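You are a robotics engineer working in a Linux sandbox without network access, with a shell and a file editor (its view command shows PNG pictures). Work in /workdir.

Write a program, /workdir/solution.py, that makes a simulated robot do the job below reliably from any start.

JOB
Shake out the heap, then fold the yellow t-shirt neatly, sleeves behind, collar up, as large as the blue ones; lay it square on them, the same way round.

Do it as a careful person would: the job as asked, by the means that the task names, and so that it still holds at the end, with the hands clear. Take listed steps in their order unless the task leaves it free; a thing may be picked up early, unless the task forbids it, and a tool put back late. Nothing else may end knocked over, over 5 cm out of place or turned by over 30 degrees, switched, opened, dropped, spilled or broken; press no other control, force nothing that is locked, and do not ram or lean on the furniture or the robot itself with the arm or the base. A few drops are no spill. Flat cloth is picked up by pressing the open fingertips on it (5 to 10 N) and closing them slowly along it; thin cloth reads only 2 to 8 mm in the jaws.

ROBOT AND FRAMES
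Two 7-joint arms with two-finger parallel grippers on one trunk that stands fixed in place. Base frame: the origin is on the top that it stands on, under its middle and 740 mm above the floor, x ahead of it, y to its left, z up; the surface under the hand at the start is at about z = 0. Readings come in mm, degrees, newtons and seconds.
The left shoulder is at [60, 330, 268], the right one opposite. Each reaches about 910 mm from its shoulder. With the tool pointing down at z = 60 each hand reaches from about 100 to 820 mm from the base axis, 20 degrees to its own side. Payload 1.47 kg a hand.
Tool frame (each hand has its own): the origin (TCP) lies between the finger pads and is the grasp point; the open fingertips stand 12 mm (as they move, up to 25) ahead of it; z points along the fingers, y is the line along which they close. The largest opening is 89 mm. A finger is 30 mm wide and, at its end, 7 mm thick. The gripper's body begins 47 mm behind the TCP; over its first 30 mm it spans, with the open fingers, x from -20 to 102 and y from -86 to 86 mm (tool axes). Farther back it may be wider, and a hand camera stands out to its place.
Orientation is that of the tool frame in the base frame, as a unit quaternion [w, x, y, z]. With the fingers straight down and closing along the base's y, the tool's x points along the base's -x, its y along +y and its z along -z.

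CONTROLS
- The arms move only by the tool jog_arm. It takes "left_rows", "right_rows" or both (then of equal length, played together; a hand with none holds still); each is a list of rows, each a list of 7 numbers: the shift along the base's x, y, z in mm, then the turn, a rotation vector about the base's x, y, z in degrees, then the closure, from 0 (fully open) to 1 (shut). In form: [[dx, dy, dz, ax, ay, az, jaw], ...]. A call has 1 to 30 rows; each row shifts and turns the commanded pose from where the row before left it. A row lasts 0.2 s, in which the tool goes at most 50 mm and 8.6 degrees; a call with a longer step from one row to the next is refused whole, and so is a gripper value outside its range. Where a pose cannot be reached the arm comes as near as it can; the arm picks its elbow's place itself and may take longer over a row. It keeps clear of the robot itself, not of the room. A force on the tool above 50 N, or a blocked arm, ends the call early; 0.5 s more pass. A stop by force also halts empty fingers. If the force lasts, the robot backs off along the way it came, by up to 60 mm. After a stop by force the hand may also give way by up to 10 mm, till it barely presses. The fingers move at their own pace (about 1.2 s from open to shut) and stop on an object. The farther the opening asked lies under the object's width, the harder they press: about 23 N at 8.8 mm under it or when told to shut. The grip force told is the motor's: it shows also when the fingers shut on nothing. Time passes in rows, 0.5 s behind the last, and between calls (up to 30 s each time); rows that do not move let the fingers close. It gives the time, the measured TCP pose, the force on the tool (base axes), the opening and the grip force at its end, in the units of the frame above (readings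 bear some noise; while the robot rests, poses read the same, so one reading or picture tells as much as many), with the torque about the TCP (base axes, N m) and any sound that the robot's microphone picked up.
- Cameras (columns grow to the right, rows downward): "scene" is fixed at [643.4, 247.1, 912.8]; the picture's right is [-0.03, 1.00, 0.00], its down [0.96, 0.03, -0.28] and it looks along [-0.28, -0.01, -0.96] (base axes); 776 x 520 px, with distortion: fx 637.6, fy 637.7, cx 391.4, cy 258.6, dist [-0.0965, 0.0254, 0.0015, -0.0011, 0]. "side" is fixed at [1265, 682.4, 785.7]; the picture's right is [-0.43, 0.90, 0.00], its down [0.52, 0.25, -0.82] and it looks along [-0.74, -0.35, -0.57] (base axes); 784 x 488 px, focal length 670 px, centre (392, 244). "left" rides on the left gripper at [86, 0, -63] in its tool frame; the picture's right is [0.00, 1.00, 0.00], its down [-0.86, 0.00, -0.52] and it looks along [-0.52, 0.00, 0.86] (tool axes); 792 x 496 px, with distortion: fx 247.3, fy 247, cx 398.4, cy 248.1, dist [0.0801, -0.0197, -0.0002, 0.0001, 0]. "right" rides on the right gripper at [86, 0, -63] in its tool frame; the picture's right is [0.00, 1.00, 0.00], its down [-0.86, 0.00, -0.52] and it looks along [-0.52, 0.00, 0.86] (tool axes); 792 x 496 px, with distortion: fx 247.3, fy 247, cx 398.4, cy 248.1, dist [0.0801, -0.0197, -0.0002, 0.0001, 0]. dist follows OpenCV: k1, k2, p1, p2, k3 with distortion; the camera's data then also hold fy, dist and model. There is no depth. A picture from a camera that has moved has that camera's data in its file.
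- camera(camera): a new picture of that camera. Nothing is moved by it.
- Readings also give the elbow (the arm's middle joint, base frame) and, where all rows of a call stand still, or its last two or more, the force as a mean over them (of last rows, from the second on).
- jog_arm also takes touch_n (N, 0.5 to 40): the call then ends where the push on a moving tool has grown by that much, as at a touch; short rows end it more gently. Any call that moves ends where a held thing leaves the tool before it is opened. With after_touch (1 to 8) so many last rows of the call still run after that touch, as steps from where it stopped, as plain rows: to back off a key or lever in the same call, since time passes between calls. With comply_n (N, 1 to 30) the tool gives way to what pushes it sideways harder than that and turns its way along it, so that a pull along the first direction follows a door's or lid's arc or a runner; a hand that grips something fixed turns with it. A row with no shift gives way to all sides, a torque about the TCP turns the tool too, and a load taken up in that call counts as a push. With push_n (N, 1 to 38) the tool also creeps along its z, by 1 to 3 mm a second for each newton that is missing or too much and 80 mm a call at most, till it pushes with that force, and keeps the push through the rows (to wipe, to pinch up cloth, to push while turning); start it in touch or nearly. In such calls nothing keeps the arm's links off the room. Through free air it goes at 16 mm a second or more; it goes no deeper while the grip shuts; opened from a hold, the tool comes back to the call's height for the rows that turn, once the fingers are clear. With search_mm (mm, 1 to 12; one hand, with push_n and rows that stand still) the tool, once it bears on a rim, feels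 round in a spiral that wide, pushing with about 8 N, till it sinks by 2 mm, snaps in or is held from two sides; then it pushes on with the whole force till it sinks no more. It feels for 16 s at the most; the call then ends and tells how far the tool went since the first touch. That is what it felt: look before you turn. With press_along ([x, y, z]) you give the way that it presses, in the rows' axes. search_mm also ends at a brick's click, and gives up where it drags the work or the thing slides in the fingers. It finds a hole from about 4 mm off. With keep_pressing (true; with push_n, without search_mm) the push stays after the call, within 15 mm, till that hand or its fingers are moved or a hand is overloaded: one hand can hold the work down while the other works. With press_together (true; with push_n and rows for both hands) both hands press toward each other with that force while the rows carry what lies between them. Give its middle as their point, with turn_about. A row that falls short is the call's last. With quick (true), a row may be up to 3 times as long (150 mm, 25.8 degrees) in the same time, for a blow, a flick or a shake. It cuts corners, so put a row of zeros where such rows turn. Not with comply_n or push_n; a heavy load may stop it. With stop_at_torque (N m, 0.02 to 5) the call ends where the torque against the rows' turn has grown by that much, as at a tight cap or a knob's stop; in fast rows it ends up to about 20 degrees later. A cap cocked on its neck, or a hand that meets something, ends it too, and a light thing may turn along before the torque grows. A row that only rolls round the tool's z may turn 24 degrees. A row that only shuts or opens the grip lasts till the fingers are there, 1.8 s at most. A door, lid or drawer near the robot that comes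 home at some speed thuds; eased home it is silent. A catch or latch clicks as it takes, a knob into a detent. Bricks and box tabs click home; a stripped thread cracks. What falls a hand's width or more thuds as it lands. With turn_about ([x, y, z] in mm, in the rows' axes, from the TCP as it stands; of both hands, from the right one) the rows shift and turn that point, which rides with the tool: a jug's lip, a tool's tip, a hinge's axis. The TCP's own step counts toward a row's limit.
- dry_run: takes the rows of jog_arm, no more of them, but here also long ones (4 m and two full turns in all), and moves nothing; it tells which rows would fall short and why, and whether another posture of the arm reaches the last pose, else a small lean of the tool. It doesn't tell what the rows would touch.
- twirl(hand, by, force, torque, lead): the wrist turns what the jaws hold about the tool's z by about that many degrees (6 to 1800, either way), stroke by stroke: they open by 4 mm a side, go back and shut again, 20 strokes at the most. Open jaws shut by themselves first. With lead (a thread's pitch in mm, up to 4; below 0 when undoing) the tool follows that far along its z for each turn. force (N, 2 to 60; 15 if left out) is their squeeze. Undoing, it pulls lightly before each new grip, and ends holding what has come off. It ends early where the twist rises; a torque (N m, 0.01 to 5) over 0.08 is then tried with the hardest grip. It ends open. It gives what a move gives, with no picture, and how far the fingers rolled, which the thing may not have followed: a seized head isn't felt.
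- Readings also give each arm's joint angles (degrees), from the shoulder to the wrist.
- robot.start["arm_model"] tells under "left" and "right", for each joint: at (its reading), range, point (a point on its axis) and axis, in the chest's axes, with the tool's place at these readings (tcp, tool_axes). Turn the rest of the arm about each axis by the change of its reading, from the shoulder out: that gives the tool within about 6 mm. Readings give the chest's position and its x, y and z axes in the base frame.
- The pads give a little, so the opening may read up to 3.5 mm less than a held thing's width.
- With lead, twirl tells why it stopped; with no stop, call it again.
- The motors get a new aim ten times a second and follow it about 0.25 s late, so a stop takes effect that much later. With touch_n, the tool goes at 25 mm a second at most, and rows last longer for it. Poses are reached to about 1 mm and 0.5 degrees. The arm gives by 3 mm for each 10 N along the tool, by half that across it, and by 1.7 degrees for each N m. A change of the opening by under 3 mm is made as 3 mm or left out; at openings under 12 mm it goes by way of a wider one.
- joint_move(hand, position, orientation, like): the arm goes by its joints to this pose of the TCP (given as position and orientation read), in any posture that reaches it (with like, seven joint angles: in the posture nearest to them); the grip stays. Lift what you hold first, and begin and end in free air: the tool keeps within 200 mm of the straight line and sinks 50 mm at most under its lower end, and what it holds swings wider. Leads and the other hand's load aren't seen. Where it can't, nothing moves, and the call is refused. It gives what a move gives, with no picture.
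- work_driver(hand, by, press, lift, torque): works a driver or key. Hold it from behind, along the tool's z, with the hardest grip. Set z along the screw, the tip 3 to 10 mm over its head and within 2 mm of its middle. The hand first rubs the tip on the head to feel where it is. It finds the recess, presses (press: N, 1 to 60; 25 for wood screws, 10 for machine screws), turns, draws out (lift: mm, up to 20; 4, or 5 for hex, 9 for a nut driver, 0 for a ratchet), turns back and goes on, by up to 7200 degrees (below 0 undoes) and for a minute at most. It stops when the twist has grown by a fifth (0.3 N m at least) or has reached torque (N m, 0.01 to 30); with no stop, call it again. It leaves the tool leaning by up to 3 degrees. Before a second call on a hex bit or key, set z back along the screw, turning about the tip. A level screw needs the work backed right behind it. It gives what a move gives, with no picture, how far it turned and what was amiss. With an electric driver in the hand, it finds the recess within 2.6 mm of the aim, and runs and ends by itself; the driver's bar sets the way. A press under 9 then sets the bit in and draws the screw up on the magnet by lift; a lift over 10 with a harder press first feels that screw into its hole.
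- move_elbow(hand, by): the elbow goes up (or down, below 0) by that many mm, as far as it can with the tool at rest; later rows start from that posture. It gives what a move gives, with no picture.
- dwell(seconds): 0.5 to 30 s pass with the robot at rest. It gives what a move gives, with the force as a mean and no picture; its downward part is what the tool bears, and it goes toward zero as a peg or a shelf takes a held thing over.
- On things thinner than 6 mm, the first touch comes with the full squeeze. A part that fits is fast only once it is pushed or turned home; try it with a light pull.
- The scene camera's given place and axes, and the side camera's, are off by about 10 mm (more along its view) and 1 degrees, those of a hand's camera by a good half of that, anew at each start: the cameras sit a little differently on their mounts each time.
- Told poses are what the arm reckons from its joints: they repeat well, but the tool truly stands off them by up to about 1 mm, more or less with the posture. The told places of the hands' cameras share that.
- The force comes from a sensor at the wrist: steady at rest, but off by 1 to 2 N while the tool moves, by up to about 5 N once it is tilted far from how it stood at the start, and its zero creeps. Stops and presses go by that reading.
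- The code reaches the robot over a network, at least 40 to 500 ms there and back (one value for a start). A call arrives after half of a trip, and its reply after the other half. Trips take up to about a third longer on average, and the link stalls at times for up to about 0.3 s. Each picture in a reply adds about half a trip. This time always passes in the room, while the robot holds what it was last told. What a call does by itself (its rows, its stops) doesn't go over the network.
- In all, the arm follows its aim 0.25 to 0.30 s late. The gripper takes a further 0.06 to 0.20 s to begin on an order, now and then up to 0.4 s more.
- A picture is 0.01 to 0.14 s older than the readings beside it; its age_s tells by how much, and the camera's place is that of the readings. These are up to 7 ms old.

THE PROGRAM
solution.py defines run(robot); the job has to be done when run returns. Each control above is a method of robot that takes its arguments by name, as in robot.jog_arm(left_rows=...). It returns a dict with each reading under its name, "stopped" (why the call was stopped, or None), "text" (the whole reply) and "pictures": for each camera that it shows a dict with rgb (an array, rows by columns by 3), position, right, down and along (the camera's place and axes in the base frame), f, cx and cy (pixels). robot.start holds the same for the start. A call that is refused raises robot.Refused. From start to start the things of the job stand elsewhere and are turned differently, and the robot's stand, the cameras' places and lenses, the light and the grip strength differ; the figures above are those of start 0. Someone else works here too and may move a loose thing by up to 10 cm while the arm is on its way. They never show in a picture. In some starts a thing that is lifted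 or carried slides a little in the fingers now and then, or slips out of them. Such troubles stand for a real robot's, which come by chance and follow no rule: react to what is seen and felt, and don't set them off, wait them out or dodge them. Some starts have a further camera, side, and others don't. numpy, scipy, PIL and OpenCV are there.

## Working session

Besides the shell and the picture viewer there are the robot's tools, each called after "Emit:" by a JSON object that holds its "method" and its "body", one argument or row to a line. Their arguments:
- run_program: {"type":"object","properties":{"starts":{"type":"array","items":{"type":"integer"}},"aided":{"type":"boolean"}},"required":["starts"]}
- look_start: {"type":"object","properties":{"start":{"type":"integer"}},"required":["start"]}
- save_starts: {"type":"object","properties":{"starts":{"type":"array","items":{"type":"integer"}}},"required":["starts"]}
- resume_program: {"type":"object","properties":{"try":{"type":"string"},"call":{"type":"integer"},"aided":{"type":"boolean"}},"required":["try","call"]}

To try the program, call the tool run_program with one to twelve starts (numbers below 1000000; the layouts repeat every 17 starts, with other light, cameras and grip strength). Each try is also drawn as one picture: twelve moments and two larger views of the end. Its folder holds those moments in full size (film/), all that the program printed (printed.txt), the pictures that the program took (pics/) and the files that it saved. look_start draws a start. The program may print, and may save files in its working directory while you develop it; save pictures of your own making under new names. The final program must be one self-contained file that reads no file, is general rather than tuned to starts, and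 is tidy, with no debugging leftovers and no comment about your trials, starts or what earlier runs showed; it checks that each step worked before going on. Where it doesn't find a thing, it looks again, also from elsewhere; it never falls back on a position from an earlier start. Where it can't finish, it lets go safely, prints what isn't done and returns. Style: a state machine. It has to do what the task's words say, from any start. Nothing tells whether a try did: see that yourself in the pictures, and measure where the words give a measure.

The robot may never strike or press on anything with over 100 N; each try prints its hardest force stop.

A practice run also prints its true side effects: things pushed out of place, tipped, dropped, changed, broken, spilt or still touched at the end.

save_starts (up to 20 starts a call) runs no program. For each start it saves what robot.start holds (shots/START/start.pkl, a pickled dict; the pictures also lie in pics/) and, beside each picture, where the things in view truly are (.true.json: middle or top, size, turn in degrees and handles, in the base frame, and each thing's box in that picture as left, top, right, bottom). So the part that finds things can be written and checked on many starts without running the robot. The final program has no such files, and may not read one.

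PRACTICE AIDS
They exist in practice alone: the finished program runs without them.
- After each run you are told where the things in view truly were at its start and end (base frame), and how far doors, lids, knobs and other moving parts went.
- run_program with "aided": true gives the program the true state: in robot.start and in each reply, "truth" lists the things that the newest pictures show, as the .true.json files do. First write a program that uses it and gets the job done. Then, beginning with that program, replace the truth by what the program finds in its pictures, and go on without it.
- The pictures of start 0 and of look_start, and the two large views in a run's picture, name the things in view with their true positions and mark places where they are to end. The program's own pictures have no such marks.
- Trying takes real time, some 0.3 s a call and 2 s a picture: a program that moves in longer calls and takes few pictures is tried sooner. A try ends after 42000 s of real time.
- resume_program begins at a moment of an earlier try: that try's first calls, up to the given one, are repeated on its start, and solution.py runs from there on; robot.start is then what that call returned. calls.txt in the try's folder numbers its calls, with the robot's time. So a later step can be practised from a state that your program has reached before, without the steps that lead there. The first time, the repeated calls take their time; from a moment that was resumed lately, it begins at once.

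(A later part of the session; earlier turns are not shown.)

```bash
cd /workdir && cat src/d_sight.py src/g_eyes.py
```

```text
# ---------------------------------------------------------------- seeing

FINGER_SPHERES = np.array([(0, side * y, z - TIP, r) for side in (-1, 1)
                           for y, z, r in ((49, 3, 15), (50, -14, 17), (54, -32, 21), (72, -48, 24))]
                          + [(0, 0, -110, 44)], float)
POLE_SPHERES = np.array([(*(np.array(a) + t * np.subtract(b, a)), radius + 8) for a, b, radius in POLE
                         for t in np.linspace(0, 1, int(norm(np.subtract(b, a)) / radius) + 2)])


def tints(rgb, blur=0.8):
    """Warmth (yellow against blue), redness (red against green) and brightness of each pixel."""
    smooth = cv2.GaussianBlur(rgb.astype(np.float32), (0, 0), blur) + 3
    red, green, blue = np.moveaxis(np.log(smooth), -1, 0)
    return (red + green) / 2 - blue, red - green, smooth.mean(2)


def yellowness(rgb):
    """Above 0 on the yellow shirt."""
    warmth, redness, brightness = tints(rgb)
    least = 0.54 - 0.14 * np.clip((35 - brightness) / 20, 0, 1)
    return np.minimum(warmth - least, np.minimum(redness + 0.05, 0.3 + 0.2 * warmth - redness) * 3)


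def blueness(rgb):
    """Above 0 on the blue shirts."""
    warmth, redness, _ = tints(rgb, 1.2)
    return np.minimum(-0.09 - warmth, -0.1 - redness)


def grey_warmth(warmth, redness, brightness):
    """The warmth of grey things in a picture: the colder of its two peaks, grey and wood."""
    usable = (brightness > 45) & (brightness < 235) & (redness > -0.2)
    counts, edges = np.histogram(warmth[usable], bins=120, range=(-0.4, 0.8))
    counts, levels = np.sqrt(ndi.gaussian_filter1d(counts.astype(float), 2.5)), (edges[1:] + edges[:-1]) / 2
    wood = ndi.maximum_filter1d(np.r_[counts[27:], np.zeros(27)], 11)
    score = (counts + 0.05 * counts.max()) * (wood + 0.25 * counts.max()) * np.exp(-((levels - 0.04) / 0.3) ** 2)
    return levels[score.argmax()]


def find_room(views, bases):
    """Fit the table's outline to the wood in the views; the walls are where no veined floor shows beyond it."""
    step = 6
    line = np.arange(-1410, 1411, step)
    cells = np.stack([*np.meshgrid(line, line, indexing="ij"), np.zeros((len(line),) * 2)], -1)
    wood, plain, veins = np.zeros((3,) + cells.shape[:2], np.float32)
    for view in views:
        warmth, redness, brightness = tints(view.rgb, 1.2)
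        warmth = warmth - grey_warmth(warmth, redness, brightness)
        telling = (brightness > 35) & (warmth > -0.2) & (warmth < 0.8) & (redness > -0.25)
        votes = np.where(telling, np.where(warmth > 0.135, 1, -1), 0).astype(np.float32)
        shade = np.log(view.rgb.mean(2, dtype=np.float32) + 5)
        grain = np.abs(cv2.GaussianBlur(shade, (0, 0), 1.5) - cv2.GaussianBlur(shade, (0, 0), 4))
        grain = cv2.medianBlur(np.clip(grain * 3000, 0, 255).astype(np.uint8), 31).astype(np.float32)
        pixels = view.project(cells)
        votes = cv2.remap(votes, pixels, None, cv2.INTER_NEAREST) * (norm(cells - view.position) < 3 * view.position[2])
        wood += votes > 0
        plain += votes < 0
        veins += (votes < 0) * cv2.remap(grain, pixels, None, cv2.INTER_NEAREST)
    score = np.where(wood > 0, 1, np.where(plain > 0, -0.6, 0)).astype(np.float32)
    fits = []
    for angle in np.arange(180.0):
        turned = cv2.warpAffine(score, cv2.getRotationMatrix2D((len(line) // 2,) * 2, -angle, 1), score.shape)
        inside = cv2.boxFilter(turned, -1, (int(TABLE_DEPTH / step), int(TABLE_LENGTH / step)),
                               normalize=False, borderType=cv2.BORDER_CONSTANT)
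        for base in bases:
            inside[np.abs(line - base @ heading(angle)) > TABLE_LENGTH / 2 - 30] = -1e8
            inside[:, np.abs(line - base @ heading(angle + 90)) > TABLE_DEPTH / 2 - 30] = -1e8
        i, j = np.unravel_index(inside.argmax(), inside.shape)
        fits.append((inside[i, j], angle, line[i], line[j]))
    _, angle, middle_u, middle_v = max(fits)
    u, v = cells @ heading(angle) - middle_u, cells @ heading(angle + 90) - middle_v
    known = (plain > 0) & (wood == 0)

    def floor_share(beyond, beside):
        strip = known & (beyond > 30) & (beyond < 300) & beside
        return (veins[strip] > 25 * plain[strip]).sum() / (50 + strip.sum())

    side = np.sign(sum(s * (floor_share(s * u - TABLE_LENGTH / 2, np.abs(v) < 300)
                            - floor_share(s * v - TABLE_DEPTH / 2, np.abs(u) < TABLE_LENGTH / 2)) for s in (1, -1))) or 1
    return Room(angle - 180 * (side < 0), side * middle_u + TABLE_LENGTH / 2, side * middle_v + TABLE_DEPTH / 2)


def unhidden(eye, points, spheres):
    """Whether each point can be seen from the eye past the spheres (x, y, z, radius). Eyes may be many."""
    rays = points - eye[..., None, :]
    length = norm(rays)[..., None]
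    centres = spheres[..., :3] - eye[..., None, :]
    along = rays @ np.swapaxes(centres, -1, -2) / length
    nearest = np.clip(along, 0, length)
    squares = (centres ** 2).sum(-1)[..., None, :] - 2 * along * nearest + nearest ** 2
    return (squares > spheres[..., None, :, 3] ** 2).all(-1)


def with_radii(centres, radii):
    return np.concatenate([centres, np.broadcast_to(radii[:, None], centres.shape[:-1] + (1,))], -1)


def own_blinds(centres, position, frame):
    """The spheres of an arm that can stand before its own hand camera."""
    fingers = position[..., None, :] + FINGER_SPHERES[:, :3] @ np.swapaxes(frame, -1, -2)
    return np.concatenate([with_radii(centres[..., :WRIST, :], RADII[:WRIST] + 10),
                           with_radii(fingers, FINGER_SPHERES[:, 3])], -2)


class Grid:
    """Level cells; columns run along the base's x, rows along its y."""

    def __init__(self, origin, step):
        self.origin, self.step = origin, step

    def index(self, points):
        return (np.asarray(points)[..., :2] - self.origin[:2]) / self.step

    def place(self, indices):
        indices = np.asarray(indices, float)
        return np.concatenate([self.origin[:2] + indices * self.step, 0 * indices[..., :1]], -1)

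    def at(self, values, points):
        column, row = np.moveaxis(self.index(points), -1, 0)
        found = ndi.map_coordinates(values, [np.ravel(row), np.ravel(column)], order=1, mode="nearest")
        return found.reshape(row.shape)


class Chart(Grid):
    """A square as seen from above, put together from views, the most trusted first.
    What it shows is taken to lie at a height over the table or, if draped, over the table and the pile."""

    def __init__(self, centre, half, views, room, height, draped=True, step=2.0):
        super().__init__(at_height(centre, height) - [half, half, 0], step)
        line = np.arange(int(2 * half / step) // 5 * 5) * step
        self.cells = self.origin + np.stack([*np.meshgrid(line, line), np.zeros((len(line),) * 2)], -1)
        self.cells[..., 2] += draped * room.ground(self.cells)
        self.near_table = room.on_table(self.cells) > -70
        self.source = np.full(self.cells.shape[:2], -1)
        self.layers = []
        coarse = self.cells[2::5, 2::5]
        for index, view in enumerate(views):
            pixels = view.project(self.cells)
            clear = unhidden(view.position, coarse.reshape(-1, 3), view.blinds).reshape(coarse.shape[:2])
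            if view.position[2] > SHELF_HEIGHT:
                for level in (SHELF_HEIGHT, min(SHELF_HEIGHT + 200, view.position[2])):
                    crossing = coarse + (view.position - coarse) * level / view.position[2]
                    clear &= crossing @ room.axes[1] < room.wall - SHELF_DEPTH - 15
            seen = np.kron(clear, np.ones((5, 5), bool))
            seen &= view.holds(pixels)
            self.source[seen & (self.source < 0)] = index
            self.layers.append((view, pixels))

    def merged(self, measure, unknown=-1):
        """A measure of the pictures, laid out on the chart."""
        layers = [cv2.remap(measure(view.rgb), pixels, None, cv2.INTER_LINEAR) for view, pixels in self.layers]
        merged = np.full_like(layers[0], unknown)
        for index, values in enumerate(layers):
            merged[self.source == index] = values[self.source == index]
        return merged

    def outline(self, colour, least=4000.0):
        """The outline of the largest patch of a colour, or None."""
        mask = largest_patch((self.merged(colour) > 0) & self.near_table)
        return Outline(self, mask) if mask.sum() * self.step ** 2 > least else None

    def hidden(self, points):
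        """Whether no view shows these points."""
        return self.at(np.pad(self.source[1:-1, 1:-1] < 0, 1, constant_values=True).astype(float), points) > 0


def largest_patch(mask):
    labels, count = ndi.label(ndi.binary_opening(mask, iterations=1))
    if not count:
        return np.zeros_like(mask)
    return ndi.binary_fill_holes(labels == np.bincount(labels.ravel())[1:].argmax() + 1)


class Outline:
    """The outline of a patch on a grid: its rim in steps of about 8 mm, with the way inward at each."""

    def __init__(self, grid, mask):
        self.grid, self.mask = grid, mask
        self.area = mask.sum() * grid.step ** 2
        inner, outer = (cv2.distanceTransform(m.astype(np.uint8), cv2.DIST_L2, 5) for m in (mask, ~mask))
        self.depth = (inner - outer - mask + 0.5) * grid.step
        stride = int(8 / grid.step)
        self.points = grid.place(np.argwhere(mask[::stride, ::stride])[:, ::-1] * stride)
        self.centre = self.points.mean(0)
        contour = max(cv2.findContours(mask.astype(np.uint8), cv2.RETR_EXTERNAL, cv2.CHAIN_APPROX_NONE)[0], key=len)
        line = ndi.gaussian_filter1d(grid.place(contour[::-1, 0]), 3.5 / grid.step, axis=0, mode="wrap")
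        line = np.r_[line, line[:1]]
        along = np.r_[0, np.cumsum(norm(np.diff(line, axis=0)))]
        steps = np.linspace(0, along[-1], max(int(along[-1] / 8), 8), endpoint=False)
        self.rim = np.stack([np.interp(steps, along, column) for column in line.T], 1)
        self.inward = np.cross(UP, unit(ndi.gaussian_filter1d(self.rim, 2.2, axis=0, order=1, mode="wrap")))

    def inside(self, points):
        """How far inside the outline the points lie."""
        return self.grid.at(self.depth, points)

    def extent(self, start, direction):
        """How far the patch reaches from a point in a direction."""
        steps = np.arange(0, 400.0)
        return np.max(steps[self.inside(start + steps[:, None] * direction) > 0], initial=0)

    def tip(self, near, outward):
        """The corner that points outward, near a point."""
        apart = norm(self.rim - at_height(near, 0))
        rim = self.rim[apart < max(60, apart.min() + 30)]
        out = rim @ outward
        middle = np.average(rim, 0, np.maximum(out - out.max() + 14, 0))
        return middle + outward * (out.max() - middle @ outward)

    def box(self, eye=None, height=0.0):
        """The rectangle along the patch's four edges. An eye beyond an edge also sees the flank under it."""
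        angle = cv2.minAreaRect(self.rim[:, :2].astype(np.float32))[2]
        for _ in range(3):
            frame, edges, slopes = Frame(self.centre, angle), [], []
            for outward in heading(angle + np.array([-90.0, 0, 90, 180])):
                out, along = (self.rim - frame.origin) @ outward, (self.rim - frame.origin) @ np.cross(UP, outward)
                on_edge = (out > 0) & (np.abs(along - (along.max() + along.min()) / 2) < 0.36 * np.ptp(along))
                edges.append(np.percentile(out[on_edge], 60))
                slopes.append(np.polyfit(along[on_edge], out[on_edge], 1)[0])
                if eye is not None:
                    edges[-1] -= max((eye - frame.origin) @ outward - edges[-1], 0) * height / eye[2]
            angle -= np.degrees(np.median(slopes))
        right, top, left, bottom = edges
        return Box(frame.at([(right - left) / 2, (top - bottom) / 2]), frame.angle, [right + left, top + bottom], height)

    def features(self):
        """The shape as seen from each point of the rim, in that point's own axes."""
        count = len(self.rim)
        axes = np.stack([self.inward, np.cross(self.inward, UP)], 1)
        steps = np.array([2, 4, 7, 12, 20, 34])
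        steps = np.r_[steps, -steps]
        neighbours = self.rim[(np.arange(count)[:, None] + steps) % count] - self.rim[:, None]
        neighbours = neighbours @ np.swapaxes(axes, 1, 2) / (4.0 * np.abs(steps)[:, None])
        radii = np.repeat([45.0, 95, 170, 270, 390], 9)
        fan = heading(np.outer([34, 30, 26, 20, 15], np.arange(-4, 5)).ravel())[:, :2] * radii[:, None]
        around = np.tanh(self.inside(self.rim[:, None] + fan @ axes) / (0.3 * radii))
        middle = (axes @ (self.centre - self.rim)[..., None])[..., 0] / 120
        whole = np.tile([self.area / 4e4 - 2.7, count / 50 - 3.5], (count, 1))
        return np.c_[neighbours.reshape(count, -1), around, middle, whole].astype(np.float32)


def drawn(corners):
    """The outline of a polygon."""
    grid = Grid(corners.min(0) - 40, 2.0)
    mask = np.zeros(grid.index(corners.max(0) + 40).astype(int)[::-1], np.uint8)
    return Outline(grid, cv2.fillPoly(mask, [grid.index(corners).round().astype(np.int32)], 1) > 0)


# The right half of the flat shirt's outline, from the middle of the hem.
HEM, ARMPIT, CUFF, SLEEVE_TIP = (170, 0), (170, 265), (206, 260), (262, 340)
SHOULDER_TIP, NECK_SIDE, NAPE = (149, 427), (54, 473), (0, 462)
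LENGTH = NECK_SIDE[1]


def pattern(folds=None):
    """Points round the flat shirt. Folds tell for each side (1, -1) that is folded in how far out the fold lies."""
    pieces = []
    for side in (1, -1):
        corners = [HEM, ARMPIT, CUFF, SLEEVE_TIP, SHOULDER_TIP]
        if folds and side in folds:
            corners = [(folds[side], 0), (folds[side], np.interp(folds[side], *zip(NECK_SIDE, SHOULDER_TIP)))]
        corners = np.array([(0, 0), *corners, NECK_SIDE, NAPE])[::side] * [side, 1]
        pieces += [np.linspace(a, b, int(norm(b - a) / 15) + 1, endpoint=False) for a, b in zip(corners, corners[1:])]
    return np.concatenate(pieces)


def fit_pattern(outline, points, guesses):
    """The frame near one of the guesses in which the points lie best on the outline."""
    def depths(pose):
        return np.r_[outline.inside(Frame([pose[0], pose[1], 0], pose[2] / 3).at(points)), 0.3 * (pose - first)]

    fits = []
    for guess in guesses:
        pose = first = np.r_[guess.origin[:2], 3 * guess.angle]
        for scale in (40, 7):
            fit = least_squares(depths, pose, loss="cauchy", f_scale=scale, max_nfev=25,
                                jac=lambda p: np.stack([depths(p + d) - depths(p - d) for d in np.eye(3)], 1) / 2)
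            pose = fit.x
        fits.append((fit.cost, pose))
    pose = min(fits, key=lambda fit: fit[0])[1]
    return Frame([pose[0], pose[1], 0], pose[2] / 3)


def find_collar(views, frame, neck, height, play=24):
    """Look for the dark band of the front neckline under a point of the frame. Gives its contrast and its shift."""
    arc = np.radians(np.arange(-60, 61, 6.0))
    normal = np.stack([np.sin(arc), -np.cos(arc)], 1)
    shifts = np.stack(np.meshgrid(*[np.arange(-play, play + 1, 2.0)] * 2), -1).reshape(-1, 2)
    best = (0.0, np.zeros(2))
    for view in views:
        probes = frame.at(neck + 70 * normal[::4]) + height * UP
        pixels = view.project(probes)
        if not (unhidden(view.position, probes, view.blinds).all() and view.holds(pixels).all()):
            continue
        shade = np.log(cv2.GaussianBlur(view.rgb.mean(2, dtype=np.float32), (0, 0), 1.1) + 5)
        for radius in (50, 58, 66):
            rings = [np.add(neck, [0, radius - 64]) + shifts[:, None] + (radius + d) * normal for d in (-11, 0, 11)]
            inner, band, outer = (cv2.remap(shade, view.project(frame.at(ring) + height * UP), None, cv2.INTER_LINEAR)
                                  for ring in rings)
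            contrast = np.clip(np.minimum(inner, outer) - band, -0.1, 0.12).mean(1)
            best = max(best, (contrast.max(), shifts[contrast.argmax()]), key=lambda found: found[0])
    return best


# ---------------------------------------------------------------- finding the things

PILE_HEIGHT = 41.0
ROUNDING = np.array([5.0, 11.0])    # its rounded edges make the pile look so much smaller than it is
COLLAR_CONTRAST = 0.06


def ring(centre, radius):
    """Points on a disc."""
    return at_height(centre, 0) + heading(137.5 * np.arange(60)) * radius * np.sqrt(np.linspace(0, 1, 60))[:, None]


class Eyes:
    """Finds the shirt and the pile, and looks again from elsewhere where they do not show in full."""

    def __init__(self, handler):
        self.handler, self.room = handler, handler.room
        self.first_sight = None     # the pile and its outline as they were found, and the postures that they were seen from

    def search(self, colour, least, name):
        """Look over the table, part by part, till a patch of this colour shows. Gives points on it."""
        room = self.room
        middle = (room.end - TABLE_LENGTH / 2) * room.axes[0] + (room.wall - TABLE_DEPTH / 2) * room.axes[1]
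        views, looks = [self.handler.view(camera) for camera in ("scene", *HANDS)], 0
        for _ in range(10):
            chart = Chart(middle, 840, views, room, 20, step=4)
            outline = chart.outline(colour, least)
            if outline:
                return outline.points
            cells, unseen = chart.cells[::12, ::12], chart.source[::12, ::12] < 0
            on_table = room.on_table(cells) > 20
            near = norm(cells[on_table][:, None] - cells[on_table]) < 280
            part = near[(near @ ((unseen[on_table] + 0.1) * 0.1 ** looks)).argmax()]
            looks = looks + part
            views = self.handler.survey(cells[on_table][part])[:2] + views[:7]
        raise Unfinished(f"{name} cannot be found")

    def hidden_rim(self, chart, outline):
        beyond = outline.rim - 12 * outline.inward
        return beyond[chart.hidden(beyond) & (self.handler.free(beyond, 500) > 0)]

    def shirt(self, points, height, views=None):
        """The shirt's outline and the views that show it. It is looked for at the points first, or in these views."""
        earlier = []
        for attempt in range(5):
            views = views or self.handler.survey(points)
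            chart = Chart(points.mean(0), 540, views[:2] + earlier + views[2:], self.room, height)
            outline = chart.outline(yellowness, 6000)
            if outline is None:
                points, views = self.search(yellowness, 5000, "the yellow shirt"), None
                continue
            hidden, astray = self.hidden_rim(chart, outline), norm(outline.centre - at_height(points.mean(0), 0)) > 140
            if attempt >= 2 or not (astray or len(hidden) > 4):
                return outline, views[:2] + earlier
            points = np.r_[outline.points[::len(outline.points) // 60], hidden[::len(hidden) // 25 + 1]]
            earlier, views = views[:2] + earlier, None
        raise Trouble("the yellow shirt does not show from near")

    def pile_chart(self, views, centre):
        return Chart(centre, 330, views, self.room, PILE_HEIGHT - 4, draped=False)

    def find_pile(self):
        """Measure the pile. The dark band of its neckline tells which way round it lies."""
        centre, sights = self.search(blueness, 12000, "the pile of blue shirts").mean(0), []
        for _ in range(6):
            views = self.handler.survey(ring(centre, 190))
            chart = self.pile_chart(views, centre)
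            outline = chart.outline(blueness, 12000)
            if outline is None:
                centre = self.search(blueness, 12000, "the pile of blue shirts").mean(0)
                continue
            box = outline.box(views[0].position, PILE_HEIGHT)
            facings = [box.facing(box.angle + turn) for turn in (0, 90, 180, 270)]
            contrasts = np.array([find_collar(views, pile, (0, pile.size[1] / 2), PILE_HEIGHT)[0] for pile in facings])
            doubt = (max(0.04 - np.diff(np.sort(contrasts))[-1], 0) * 100
                     + (chart.at(chart.source, outline.rim - 12 * outline.inward) != 0).mean() * 10
                     + max(0.92 - outline.area / box.size.prod(), 0) * 20 + norm(outline.centre - centre) / 150)
            sights.append((doubt, facings[contrasts.argmax()], outline, self.handler.stance))
            centre = outline.centre
            if doubt < 0.2 + 0.3 * len(sights):
                break
        if not sights:
            raise Trouble("the pile does not show from near")
        self.first_sight = min(sights, key=lambda sight: sight[0])[1:]
        self.room.pile = self.first_sight[0]

    def follow_pile(self):
        """Look at the pile again from where it was first seen; it has moved as its bare edges have. Gives the views."""
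        (first, outline, stance), pile = self.first_sight, self.room.pile
        views = self.handler.views_from(stance)
        chart = self.pile_chart(views[:1], pile.origin)
        blue = ndi.binary_opening(chart.merged(blueness) > 0) & chart.near_table
        covered = (chart.merged(yellowness) > 0) | (chart.source < 0)
        both = ndi.binary_fill_holes(ndi.binary_closing(blue | covered, iterations=3))
        bare = chart.cells[blue & ~ndi.binary_erosion(both) & ~ndi.binary_dilation(covered, iterations=3)][::4]
        if len(bare) > 10:
            fit = fit_pattern(outline, pile.local(bare), [first])
            self.room.pile = Box(pile.at(fit.local(first.origin)), pile.angle + first.angle - fit.angle, pile.size, pile.height)
        return views

    def aim(self, hand, point, outline, height):
        """How far the cloth lies off its outline round a point, as the hand sees it from just above."""
        chart = Chart(point, 85, [self.handler.view(hand)], self.room, height, step=1.5)
        near = (chart.source >= 0) & (np.abs(outline.inside(chart.cells)) < 32)
        cells, signs = chart.cells[near][::2], np.sign(chart.merged(yellowness)[near][::2])
        weights = np.exp(-(norm((cells - point)[:, :2]) / 60) ** 2)
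        line = np.arange(-18, 19, 1.5)
        shifts = np.stack(np.meshgrid(line, line, [0.0]), -1).reshape(-1, 3)
        wrong = np.clip(0.5 - signs * outline.inside(cells - shifts[:, None]) / 4, 0, 1) @ weights / (weights.sum() + 1)
        best = (wrong + norm(shifts) / 1500).argmin()
        if wrong[best] > 0.16:
            raise Trouble("the shirt has been moved")
        return shifts[best]


# ---------------------------------------------------------------- judging how the shirt lies

class Spread:
    """How well the shirt is spread out, by its outline. Its face is 1 with the back up, -1 with the front up
    and 0 where that cannot be told."""

    def __init__(self, outline, views, slack):
        self.frame, self.open, self.flat, self.face = None, False, False, 0
        if outline.area < 120000:
            return
        points = pattern()
        guesses = [Frame(outline.centre - 0.52 * LENGTH * heading(angle), angle) for angle in range(0, 360, 30)]
        self.frame = frame = fit_pattern(outline, points, guesses)
        depths, (out, up) = outline.inside(frame.at(points)), np.abs(points).T
        trunk = (out < 120) | ((up > 55) & (up < 245))
        self.open = np.percentile(np.abs(depths[trunk]), 85) < 25
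        seen = frame.local(outline.rim)
        self.flaws = [np.abs(depths[trunk]).max() / 20,
                      max(-seen[:, 1].min(), seen[:, 1].max() - LENGTH) / 18,
                      (SLEEVE_TIP[0] - min(seen[:, 0].max(), -seen[:, 0].min())) / 55,
                      -depths[up < 60].min() / 45,
                      (170000 - outline.area) / 18000]
        self.flat = max(self.flaws) < slack
        if self.open:
            self.contrast = find_collar(views, frame, (0, LENGTH), 5)[0]
            self.face = -1 if self.contrast > COLLAR_CONTRAST else 1


def packet_flaws(outline, views, packet, size, height):
    """What keeps the folded shirt from being neat; each is over 1 where it will not do."""
    contrast, shift = find_collar(views, packet, (0, packet.size[1] / 2), height, 30)
    return {"size": np.abs(packet.size - size).max() / 19,
            "sticking out": packet.outside(outline.rim).max() / 14,
            "corners": -outline.inside(packet.corners()).min() / 40,
            "collar": max(COLLAR_CONTRAST / 2 / max(contrast, 1e-3), abs(shift[0]) / 27)}
```

```bash
cd /workdir && cat data/src_018/h_holds.py data/src_018/i_job.py
```

```text
# ---------------------------------------------------------------- choosing where to take up the crumpled shirt

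PICK_OPENING, PICK_INSET = 42.0, 24.0
ANOTHER_PICK = 12.0     # the cost of having to take the shirt up once more

ANYWHERE = 0.1          # the worth of a hold at any part that is no corner


def landmarks(outline):
    """For each point of the rim, how likely a hem corner, a sleeve tip and a shoulder lies just inside it.
    A small network that was taught on simulated crumpled shirts passes what each point sees along the rim."""
    weights = iter(np.sinh(np.frombuffer(base64.b85decode("".join(WEIGHTS.split())), np.int8) / 24) / 20)

    def take(rows, columns=40):
        return np.fromiter(weights, float, rows * columns).reshape(rows, columns)

    def layer(values, columns=40):
        return values @ take(values.shape[1], columns) + take(1, columns)

    state = np.maximum(layer(outline.features()), 0)
    for stride in (1, 3, 9, 20, 2, 6):
        taps = [np.roll(state, -stride * step, 0) for step in range(-2, 3)] + [state.mean(0)]
        state = state + np.maximum(layer(sum(tap * gain for tap, gain in zip(taps, take(6)))), 0)
    return dict(zip("HSA", 1 / (1 + np.exp(-layer(state, 3).T))))


def choices(handler, outline, spread):
    """Holds that are worth trying, the most promising first: worth, hold and grips."""
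    room, middles = handler.room, outline.rim + PICK_INSET * outline.inward
    step = room.pile.outside(middles)
    usable = (handler.free(middles, 500) > 25) & ((step > 30) | (step < -25)) & (outline.inside(middles) > 8)
    usable &= np.minimum(*(handler.reach[hand].cost(middles) for hand in HANDS)) < 25

    def grip(held, outward):
        return Grip(at_height(held, room.ground(held) + 8), outward, PICK_OPENING, 30)

    peaks = []
    for part, chances in landmarks(outline).items():
        chances = (chances + norm(outline.rim - outline.centre) / 1e4) * usable * handler.rng.uniform(0.9, 1, len(chances))
        for _ in range(3):
            best = chances.argmax()
            if chances[best]:
                held = middles[best] + PICK_OPENING / 2 * outline.inward[best]
                peaks.append((part, min(chances[best], 1), grip(held, -outline.inward[best])))
            chances = chances * (norm(middles - middles[best]) > 70)
    found = [(ANYWHERE + (ONE_HAND.worth - ANYWHERE) * chance, ONE_HAND, [taken]) for _, chance, taken in peaks]
    for (part, a, first), (partner, b, second) in itertools.combinations(peaks, 2):
        hold = HOLDS["".join(sorted(part + partner))]
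        if 170 < norm(first.middle - second.middle) < hold.span + 40:
            found.append((hold.worth * a * b + 1.8 * ANYWHERE * (a + b - 2 * a * b), hold, [first, second]))
    if spread.open:
        corners = np.array([(HEM[0] - 20, PICK_OPENING + 4), (20 - HEM[0], PICK_OPENING + 4)])
        grips = [grip(held, -spread.frame.up) for held in spread.frame.at(corners)]
        if all(outline.inside(taken.middle) > 10 and handler.free(taken.middle) > 20 for taken in grips):
            found.append((1.05, HOLDS["HH"], grips))
    return sorted(found, key=lambda choice: -choice[0])


def liking(spots, spread, worth, hold, grips):
    """How good each spot is for laying the shirt out from this hold, by the side at which the left hand ends."""
    holding = np.minimum(spots.holding(hold.next_grips), 40)
    if hold is not HOLDS["HH"]:
        return lambda side: 0.7 * holding.min(0) + 0.1 * holding.max(0) + spots.astray / 50
    if not spread.face:
        sure = min(worth, 1)
        return lambda side: sure * spots.folding + (1 - sure) * holding.min(0)
    # The same face comes up again if the left hand ends on the side that it took.
    needed = spread.face * np.sign(spread.frame.local(grips["left"].held)[0] - spread.frame.local(grips["right"].held)[0])
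    # Where that side is hard, the shirt is first laid where the hands can swap corners.
    later = ANOTHER_PICK + spots.last_lay[-needed]
    return lambda side: np.minimum(spots.folding + 100 * (side != needed), later + holding[int(side > 0)])


# ---------------------------------------------------------------- the job

MOST_HANDLINGS, MOST_STEPS = 36, 130
ON_PILE = 14.0          # how far an edge of the folded shirt may end from the pile's


class State(Enum):
    FIND_PILE = "finding the pile of blue shirts"
    INSPECT = "seeing how the yellow shirt lies"
    SHAKE_OUT = "shaking the shirt out"
    FOLD_SIDE = "folding a side in"
    CHECK_SIDES = "checking the folded sides"
    FOLD_HALF = "folding the shirt in half"
    CHECK_PACKET = "checking the folded shirt"
    CARRY = "bringing the folded shirt onto the pile"
    DONE = "done"


# Where the job goes on after a trouble; a state that is not named here is tried again.
AFTER_TROUBLE = {State.SHAKE_OUT: State.INSPECT, State.FOLD_SIDE: State.CHECK_SIDES,
                 State.FOLD_HALF: State.CHECK_SIDES, State.CARRY: State.CHECK_PACKET}


class Job:
    """The state machine. Each state's method gives the next state; each handling is followed by a look."""

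    def __init__(self, robot):
        self.body = Body(robot)
        views = [View(picture) for camera, picture in robot.start["pictures"].items() if camera != "side"]
        self.room = find_room(views, [arm.base for arm in self.body.arms.values()])
        self.handler = Handler(self.body, self.room)
        self.eyes = Eyes(self.handler)
        self.handlings = 0
        self.size = self.planned_for = self.carrier = self.spots = None
        self.expected = self.outline = self.views = self.spread = None      # where the shirt should be; what was seen
        self.holds = []                                                     # the holds that it was shaken out by
        self.frame = self.folds = self.side = self.edges = self.refolds = None
        self.packet, self.drags = None, 0

    def run(self):
        state = State.FIND_PILE
        try:
            for _ in range(MOST_STEPS):
                print(state.value)
                if state is State.DONE:
                    return
                try:
                    state = getattr(self, state.name.lower())()
                except NoWay as trouble:
                    print(f"  {trouble}")
                    state = State.INSPECT if state is State.SHAKE_OUT else self.start_over()
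                except (Trouble, self.body.robot.Refused) as trouble:
                    print(f"  {trouble}")
                    self.handler.let_go_anywhere()
                    state = AFTER_TROUBLE.get(state, state)
            raise Unfinished("too many steps have failed")
        except Unfinished as reason:
            self.handler.let_go_anywhere()
            print(f"Not done: the yellow shirt does not lie folded on the pile. Stopped while {state.value}: {reason}.")

    # ---- what the states share

    def plan_ahead(self):
        """Work out the ways to the pile and the spots for folding, anew if the pile has moved."""
        if self.planned_for is None or norm(self.planned_for.corners() - self.room.pile.corners()).max() > 20:
            self.planned_for = self.room.pile
            self.carrier = Carrier(self.handler, self.size)
            self.spots = Spots(self.handler, self.carrier)

    def see(self, height, views=None):
        self.outline, self.views = self.eyes.shirt(self.expected, height, views)
        self.expected = self.outline.points

    def take(self, grips, courses, height=None):
        """Go to the grips and pinch them. With the height of the shirt, make sure first that it has not moved."""
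        if self.handlings >= MOST_HANDLINGS:
            raise Unfinished(f"the shirt has been handled {MOST_HANDLINGS} times")
        self.handler.approach(courses)
        if height:
            self.eyes.check_unmoved(courses, self.outline, height)
        self.handlings += 1
        self.handler.pinch(grips, courses)

    def move_cloth(self, grips, courses, height, speed):
        """Pinch, carry the cloth along the courses and let it go."""
        self.take(grips, courses, height)
        count = len(next(iter(courses.values())).positions)
        Rows(self.body, courses).along(courses, range(2, count - 2), speed).play()
        self.handler.check_hold(courses)
        self.handler.let_go(courses)

    def plan_fold(self, held, targets, outward, openings=FOLD_OPENING):
        lifts = [self.room.ground(points)[:, None] * UP for points in (held, targets)]
        jobs = [(Grip(point, outward, opening), target)
                for point, target, opening in zip(held + lifts[0], targets + lifts[1], np.broadcast_to(openings, len(held)))]
        plan = self.handler.plan_any([option for _, option in self.handler.hands_for(jobs)], fold_keys)
        if plan is None:
            raise NoWay("the arms cannot make the fold where the shirt lies")
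        return plan

    def plan_carry(self, packet):
        for cost, goal, options in self.carrier.moves(packet)[:6]:
            plan = cost < 55 and self.handler.plan_any(options, lambda *job: draw_keys(self.room, *job))
            if plan:
                return goal, plan
        raise NoWay("the arms cannot bring the folded shirt to the pile from there")

    def start_over(self):
        self.spread = Spread(self.outline, self.views, 0)
        return State.SHAKE_OUT

    # ---- the states

    def find_pile(self):
        self.expected = self.eyes.search(yellowness, 5000, "the yellow shirt")
        self.eyes.find_pile()
        self.size = self.room.pile.size + ROUNDING
        return State.INSPECT

    def inspect(self):
        self.see(4)
        if self.room.pile.outside(self.outline.rim).min() < 110 and self.holds:
            self.eyes.follow_pile()
        self.plan_ahead()
        self.spread = Spread(self.outline, self.views, 1 + 0.04 * len(self.holds))
        if not (self.holds and self.spread.flat and self.spread.face > 0):
            return State.SHAKE_OUT
        self.frame, self.folds, self.refolds, self.drags = self.spread.frame, {}, 0, 0
        self.eyes.follow_pile()
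        self.plan_ahead()
        try:
            self.rehearse()
        except NoWay:
            self.spots.shun(self.frame, 6)
            raise
        return self.next_fold()

    def rehearse(self):
        """Make sure that the rest of the job can be done where the flat shirt lies."""
        frame = self.frame
        if self.handler.free(frame.at(pattern({1: 125, -1: 125}))).min() < -5:
            raise NoWay("the shirt does not lie on the bare table")
        for side in (1, -1):
            self.plan_fold(*side_fold(frame, side, self.size[0] / 2), side * frame.side)
        self.plan_fold(*half_fold(frame, self.size[1]), frame.up)
        self.plan_carry(Box(frame.at([0, self.size[1] / 2]), frame.angle + 180, self.size))

    def shake_out(self):
        grips, hold, spot, courses = self.plan_shake()
        self.take(grips, courses)
        self.holds.append(hold)
        self.expected = spot.at(ring(0 * UP, 0.6)[:, :2] * (max(hold.width, 480 * (hold.span > 0)), hold.hang) + (0, hold.hang / 2))
        Rows(self.body, courses).by(25 * UP, 130).along(courses, [2], 300).along(courses, [3, 4], 420).play()
        self.handler.check_hold(courses)
        if len(courses) == 2:
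            self.handler.stretch(courses, 5)
        (Rows(self.body, courses).along(courses, [5], 240).along(courses, [5.45, 5, 5.45, 5], 600).rest(2)
         .along(courses, [6, 7], 350).along(courses, [8], 300).play())
        self.handler.let_go(courses)
        return State.INSPECT

    def plan_shake(self):
        """The grips, hold, spot and courses that promise to get the shirt flat soonest."""
        plans, found = [], []
        for worth, hold, grips in choices(self.handler, self.outline, self.spread):
            stale = 0 if self.spread.flat else sum(1 for _ in itertools.takewhile(lambda last: last is hold, self.holds[::-1]))
            for cost, jobs in self.handler.hands_for([(grip, None) for grip in grips]):
                found.append((0.4 * cost - 3 * ANOTHER_PICK * worth * 0.8 ** stale, worth, hold, jobs))
        found.sort(key=lambda way: way[0])
        for first in range(0, min(len(found), 24), 6):
            for cost, worth, hold, jobs in found[first:first + 6]:
                grips = {hand: grip for hand, (grip, _) in jobs.items()}
                layings = self.spots.layings(grips, hold, liking(self.spots, self.spread, worth, hold, grips))
                least = min(self.spots.last_lay.values()) * (hold is HOLDS["HH"])
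                plans += [(cost + 0.4 * (lay - least) + rank, grips, hold, spot, paths)
                          for rank, (lay, spot, paths) in enumerate(layings)]
            plans.sort(key=lambda plan: plan[0])
            for _, grips, hold, spot, paths in plans[:14]:
                courses = self.handler.plan(self.spots.lay_keys(grips, spot, paths))
                if courses:
                    return grips, hold, spot, courses
            del plans[:14]
        raise NoWay("the arms cannot take the shirt up")

    def next_fold(self):
        """Choose the next fold from the outline: a side that sticks out, else the one in half."""
        for side in [*self.folds, *(side for side in (1, -1) if side not in self.folds)]:
            ups, outs = side_profile(self.outline, self.frame, side)
            line = self.folds.get(side, self.size[0] - self.folds.get(-side, self.size[0] / 2))
            edge = np.minimum(np.percentile(outs, 45), line + 20)
            if side in self.folds and np.sort(outs[3:-3])[2] < line - 32:
                return self.start_over()
            if (outs < edge + 16).all():
                self.folds[side] = edge
                continue
            self.refolds += side in self.folds
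            if self.refolds > 3:
                return self.start_over()
            solid = ndi.minimum_filter1d(outs, 3)
            spots = [(solid - 0.5 * np.abs(ups - up) - 500 * (np.abs(ups - up) > 105)).argmax() for up in (HEM_GRIP, SLEEVE_GRIP)]
            spots = [spot for spot in spots if solid[spot] > edge + 14] or [outs.argmax()]
            self.side, self.edges, self.folds[side] = side, np.c_[solid[spots], ups[spots]], line
            return State.FOLD_SIDE
        right, left = self.folds[1], self.folds[-1]
        if abs(right + left - self.size[0]) > 21 or abs(right - left) > 46:
            return self.start_over()
        return State.FOLD_HALF

    def fold_side(self):
        held, targets = side_fold(self.frame, self.side, self.folds[self.side], self.edges)
        openings = self.edges[:, 0] - np.abs(self.frame.local(held)[:, 0]) - FOLD_MARGIN
        self.move_cloth(*self.plan_fold(held, targets, self.side * self.frame.side, openings), 5, 170)
        self.expected = self.frame.at(pattern(self.folds))
        return State.CHECK_SIDES

    def check_sides(self):
        self.see(6)
        moved = Frame(self.outline.centre - 0.52 * LENGTH * self.frame.up, self.frame.angle)
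        points = pattern(self.folds)
        self.frame = frame = fit_pattern(self.outline, points[points[:, 0] * self.side < 70], [self.frame, moved])
        ends = frame.at([(out, up) for out in (-54, 0, 54) for up in (0, NAPE[1] + abs(out) / 5)])
        if np.abs(self.outline.inside(ends)).max() > 30:
            return State.INSPECT
        return self.next_fold()

    def fold_half(self):
        frame = Frame(self.frame.at([(self.folds[1] - self.folds[-1]) / 2, 0]), self.frame.angle)
        hem = 200 - np.median([self.outline.extent(frame.at((out, 200)), -frame.up) for out in np.arange(-80, 81, 20)])
        frame = Frame(frame.at([0, hem]), frame.angle)
        shoulders = [200 + self.outline.extent(frame.at((out, 200)), frame.up) for out in (SHOULDER_GRIP, -SHOULDER_GRIP)]
        self.packet = Box(frame.at([0, self.size[1] / 2]), frame.angle + 180, self.size)
        self.move_cloth(*self.plan_fold(*half_fold(frame, self.size[1], shoulders), frame.up), 8, 200)
        self.expected = ring(self.packet.origin, 190)
        return State.CHECK_PACKET

    def check_packet(self):
        views = self.eyes.follow_pile()
        self.plan_ahead()
        self.see(10, views if norm(self.packet.origin - self.room.pile.origin) < 90 else None)
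        if self.outline.area > 1.45 * self.size.prod() and not self.drags:
            return State.CHECK_SIDES
        self.packet = self.outline.box().facing(self.packet.angle)
        height = self.room.ground(self.packet.origin) + PACKET_HEIGHT
        flaws = packet_flaws(self.outline, self.views, self.packet, self.size, height)
        if max(flaws.values()) > 1 + 0.01 * self.handlings or self.drags > 6:
            print(f"  the folded shirt is not neat: {max(flaws, key=flaws.get)}")
            return self.start_over()
        return State.DONE if self.carrier.misfit(self.packet) < ON_PILE + 1.5 * max(self.drags - 1, 0) else State.CARRY

    def carry(self):
        goal, plan = self.plan_carry(self.packet)
        self.drags += 1
        self.move_cloth(*plan, 10, 130)
        self.packet, self.expected = goal, ring(goal.origin, 190)
        return State.CHECK_PACKET


def run(robot):
    Job(robot).run()
```

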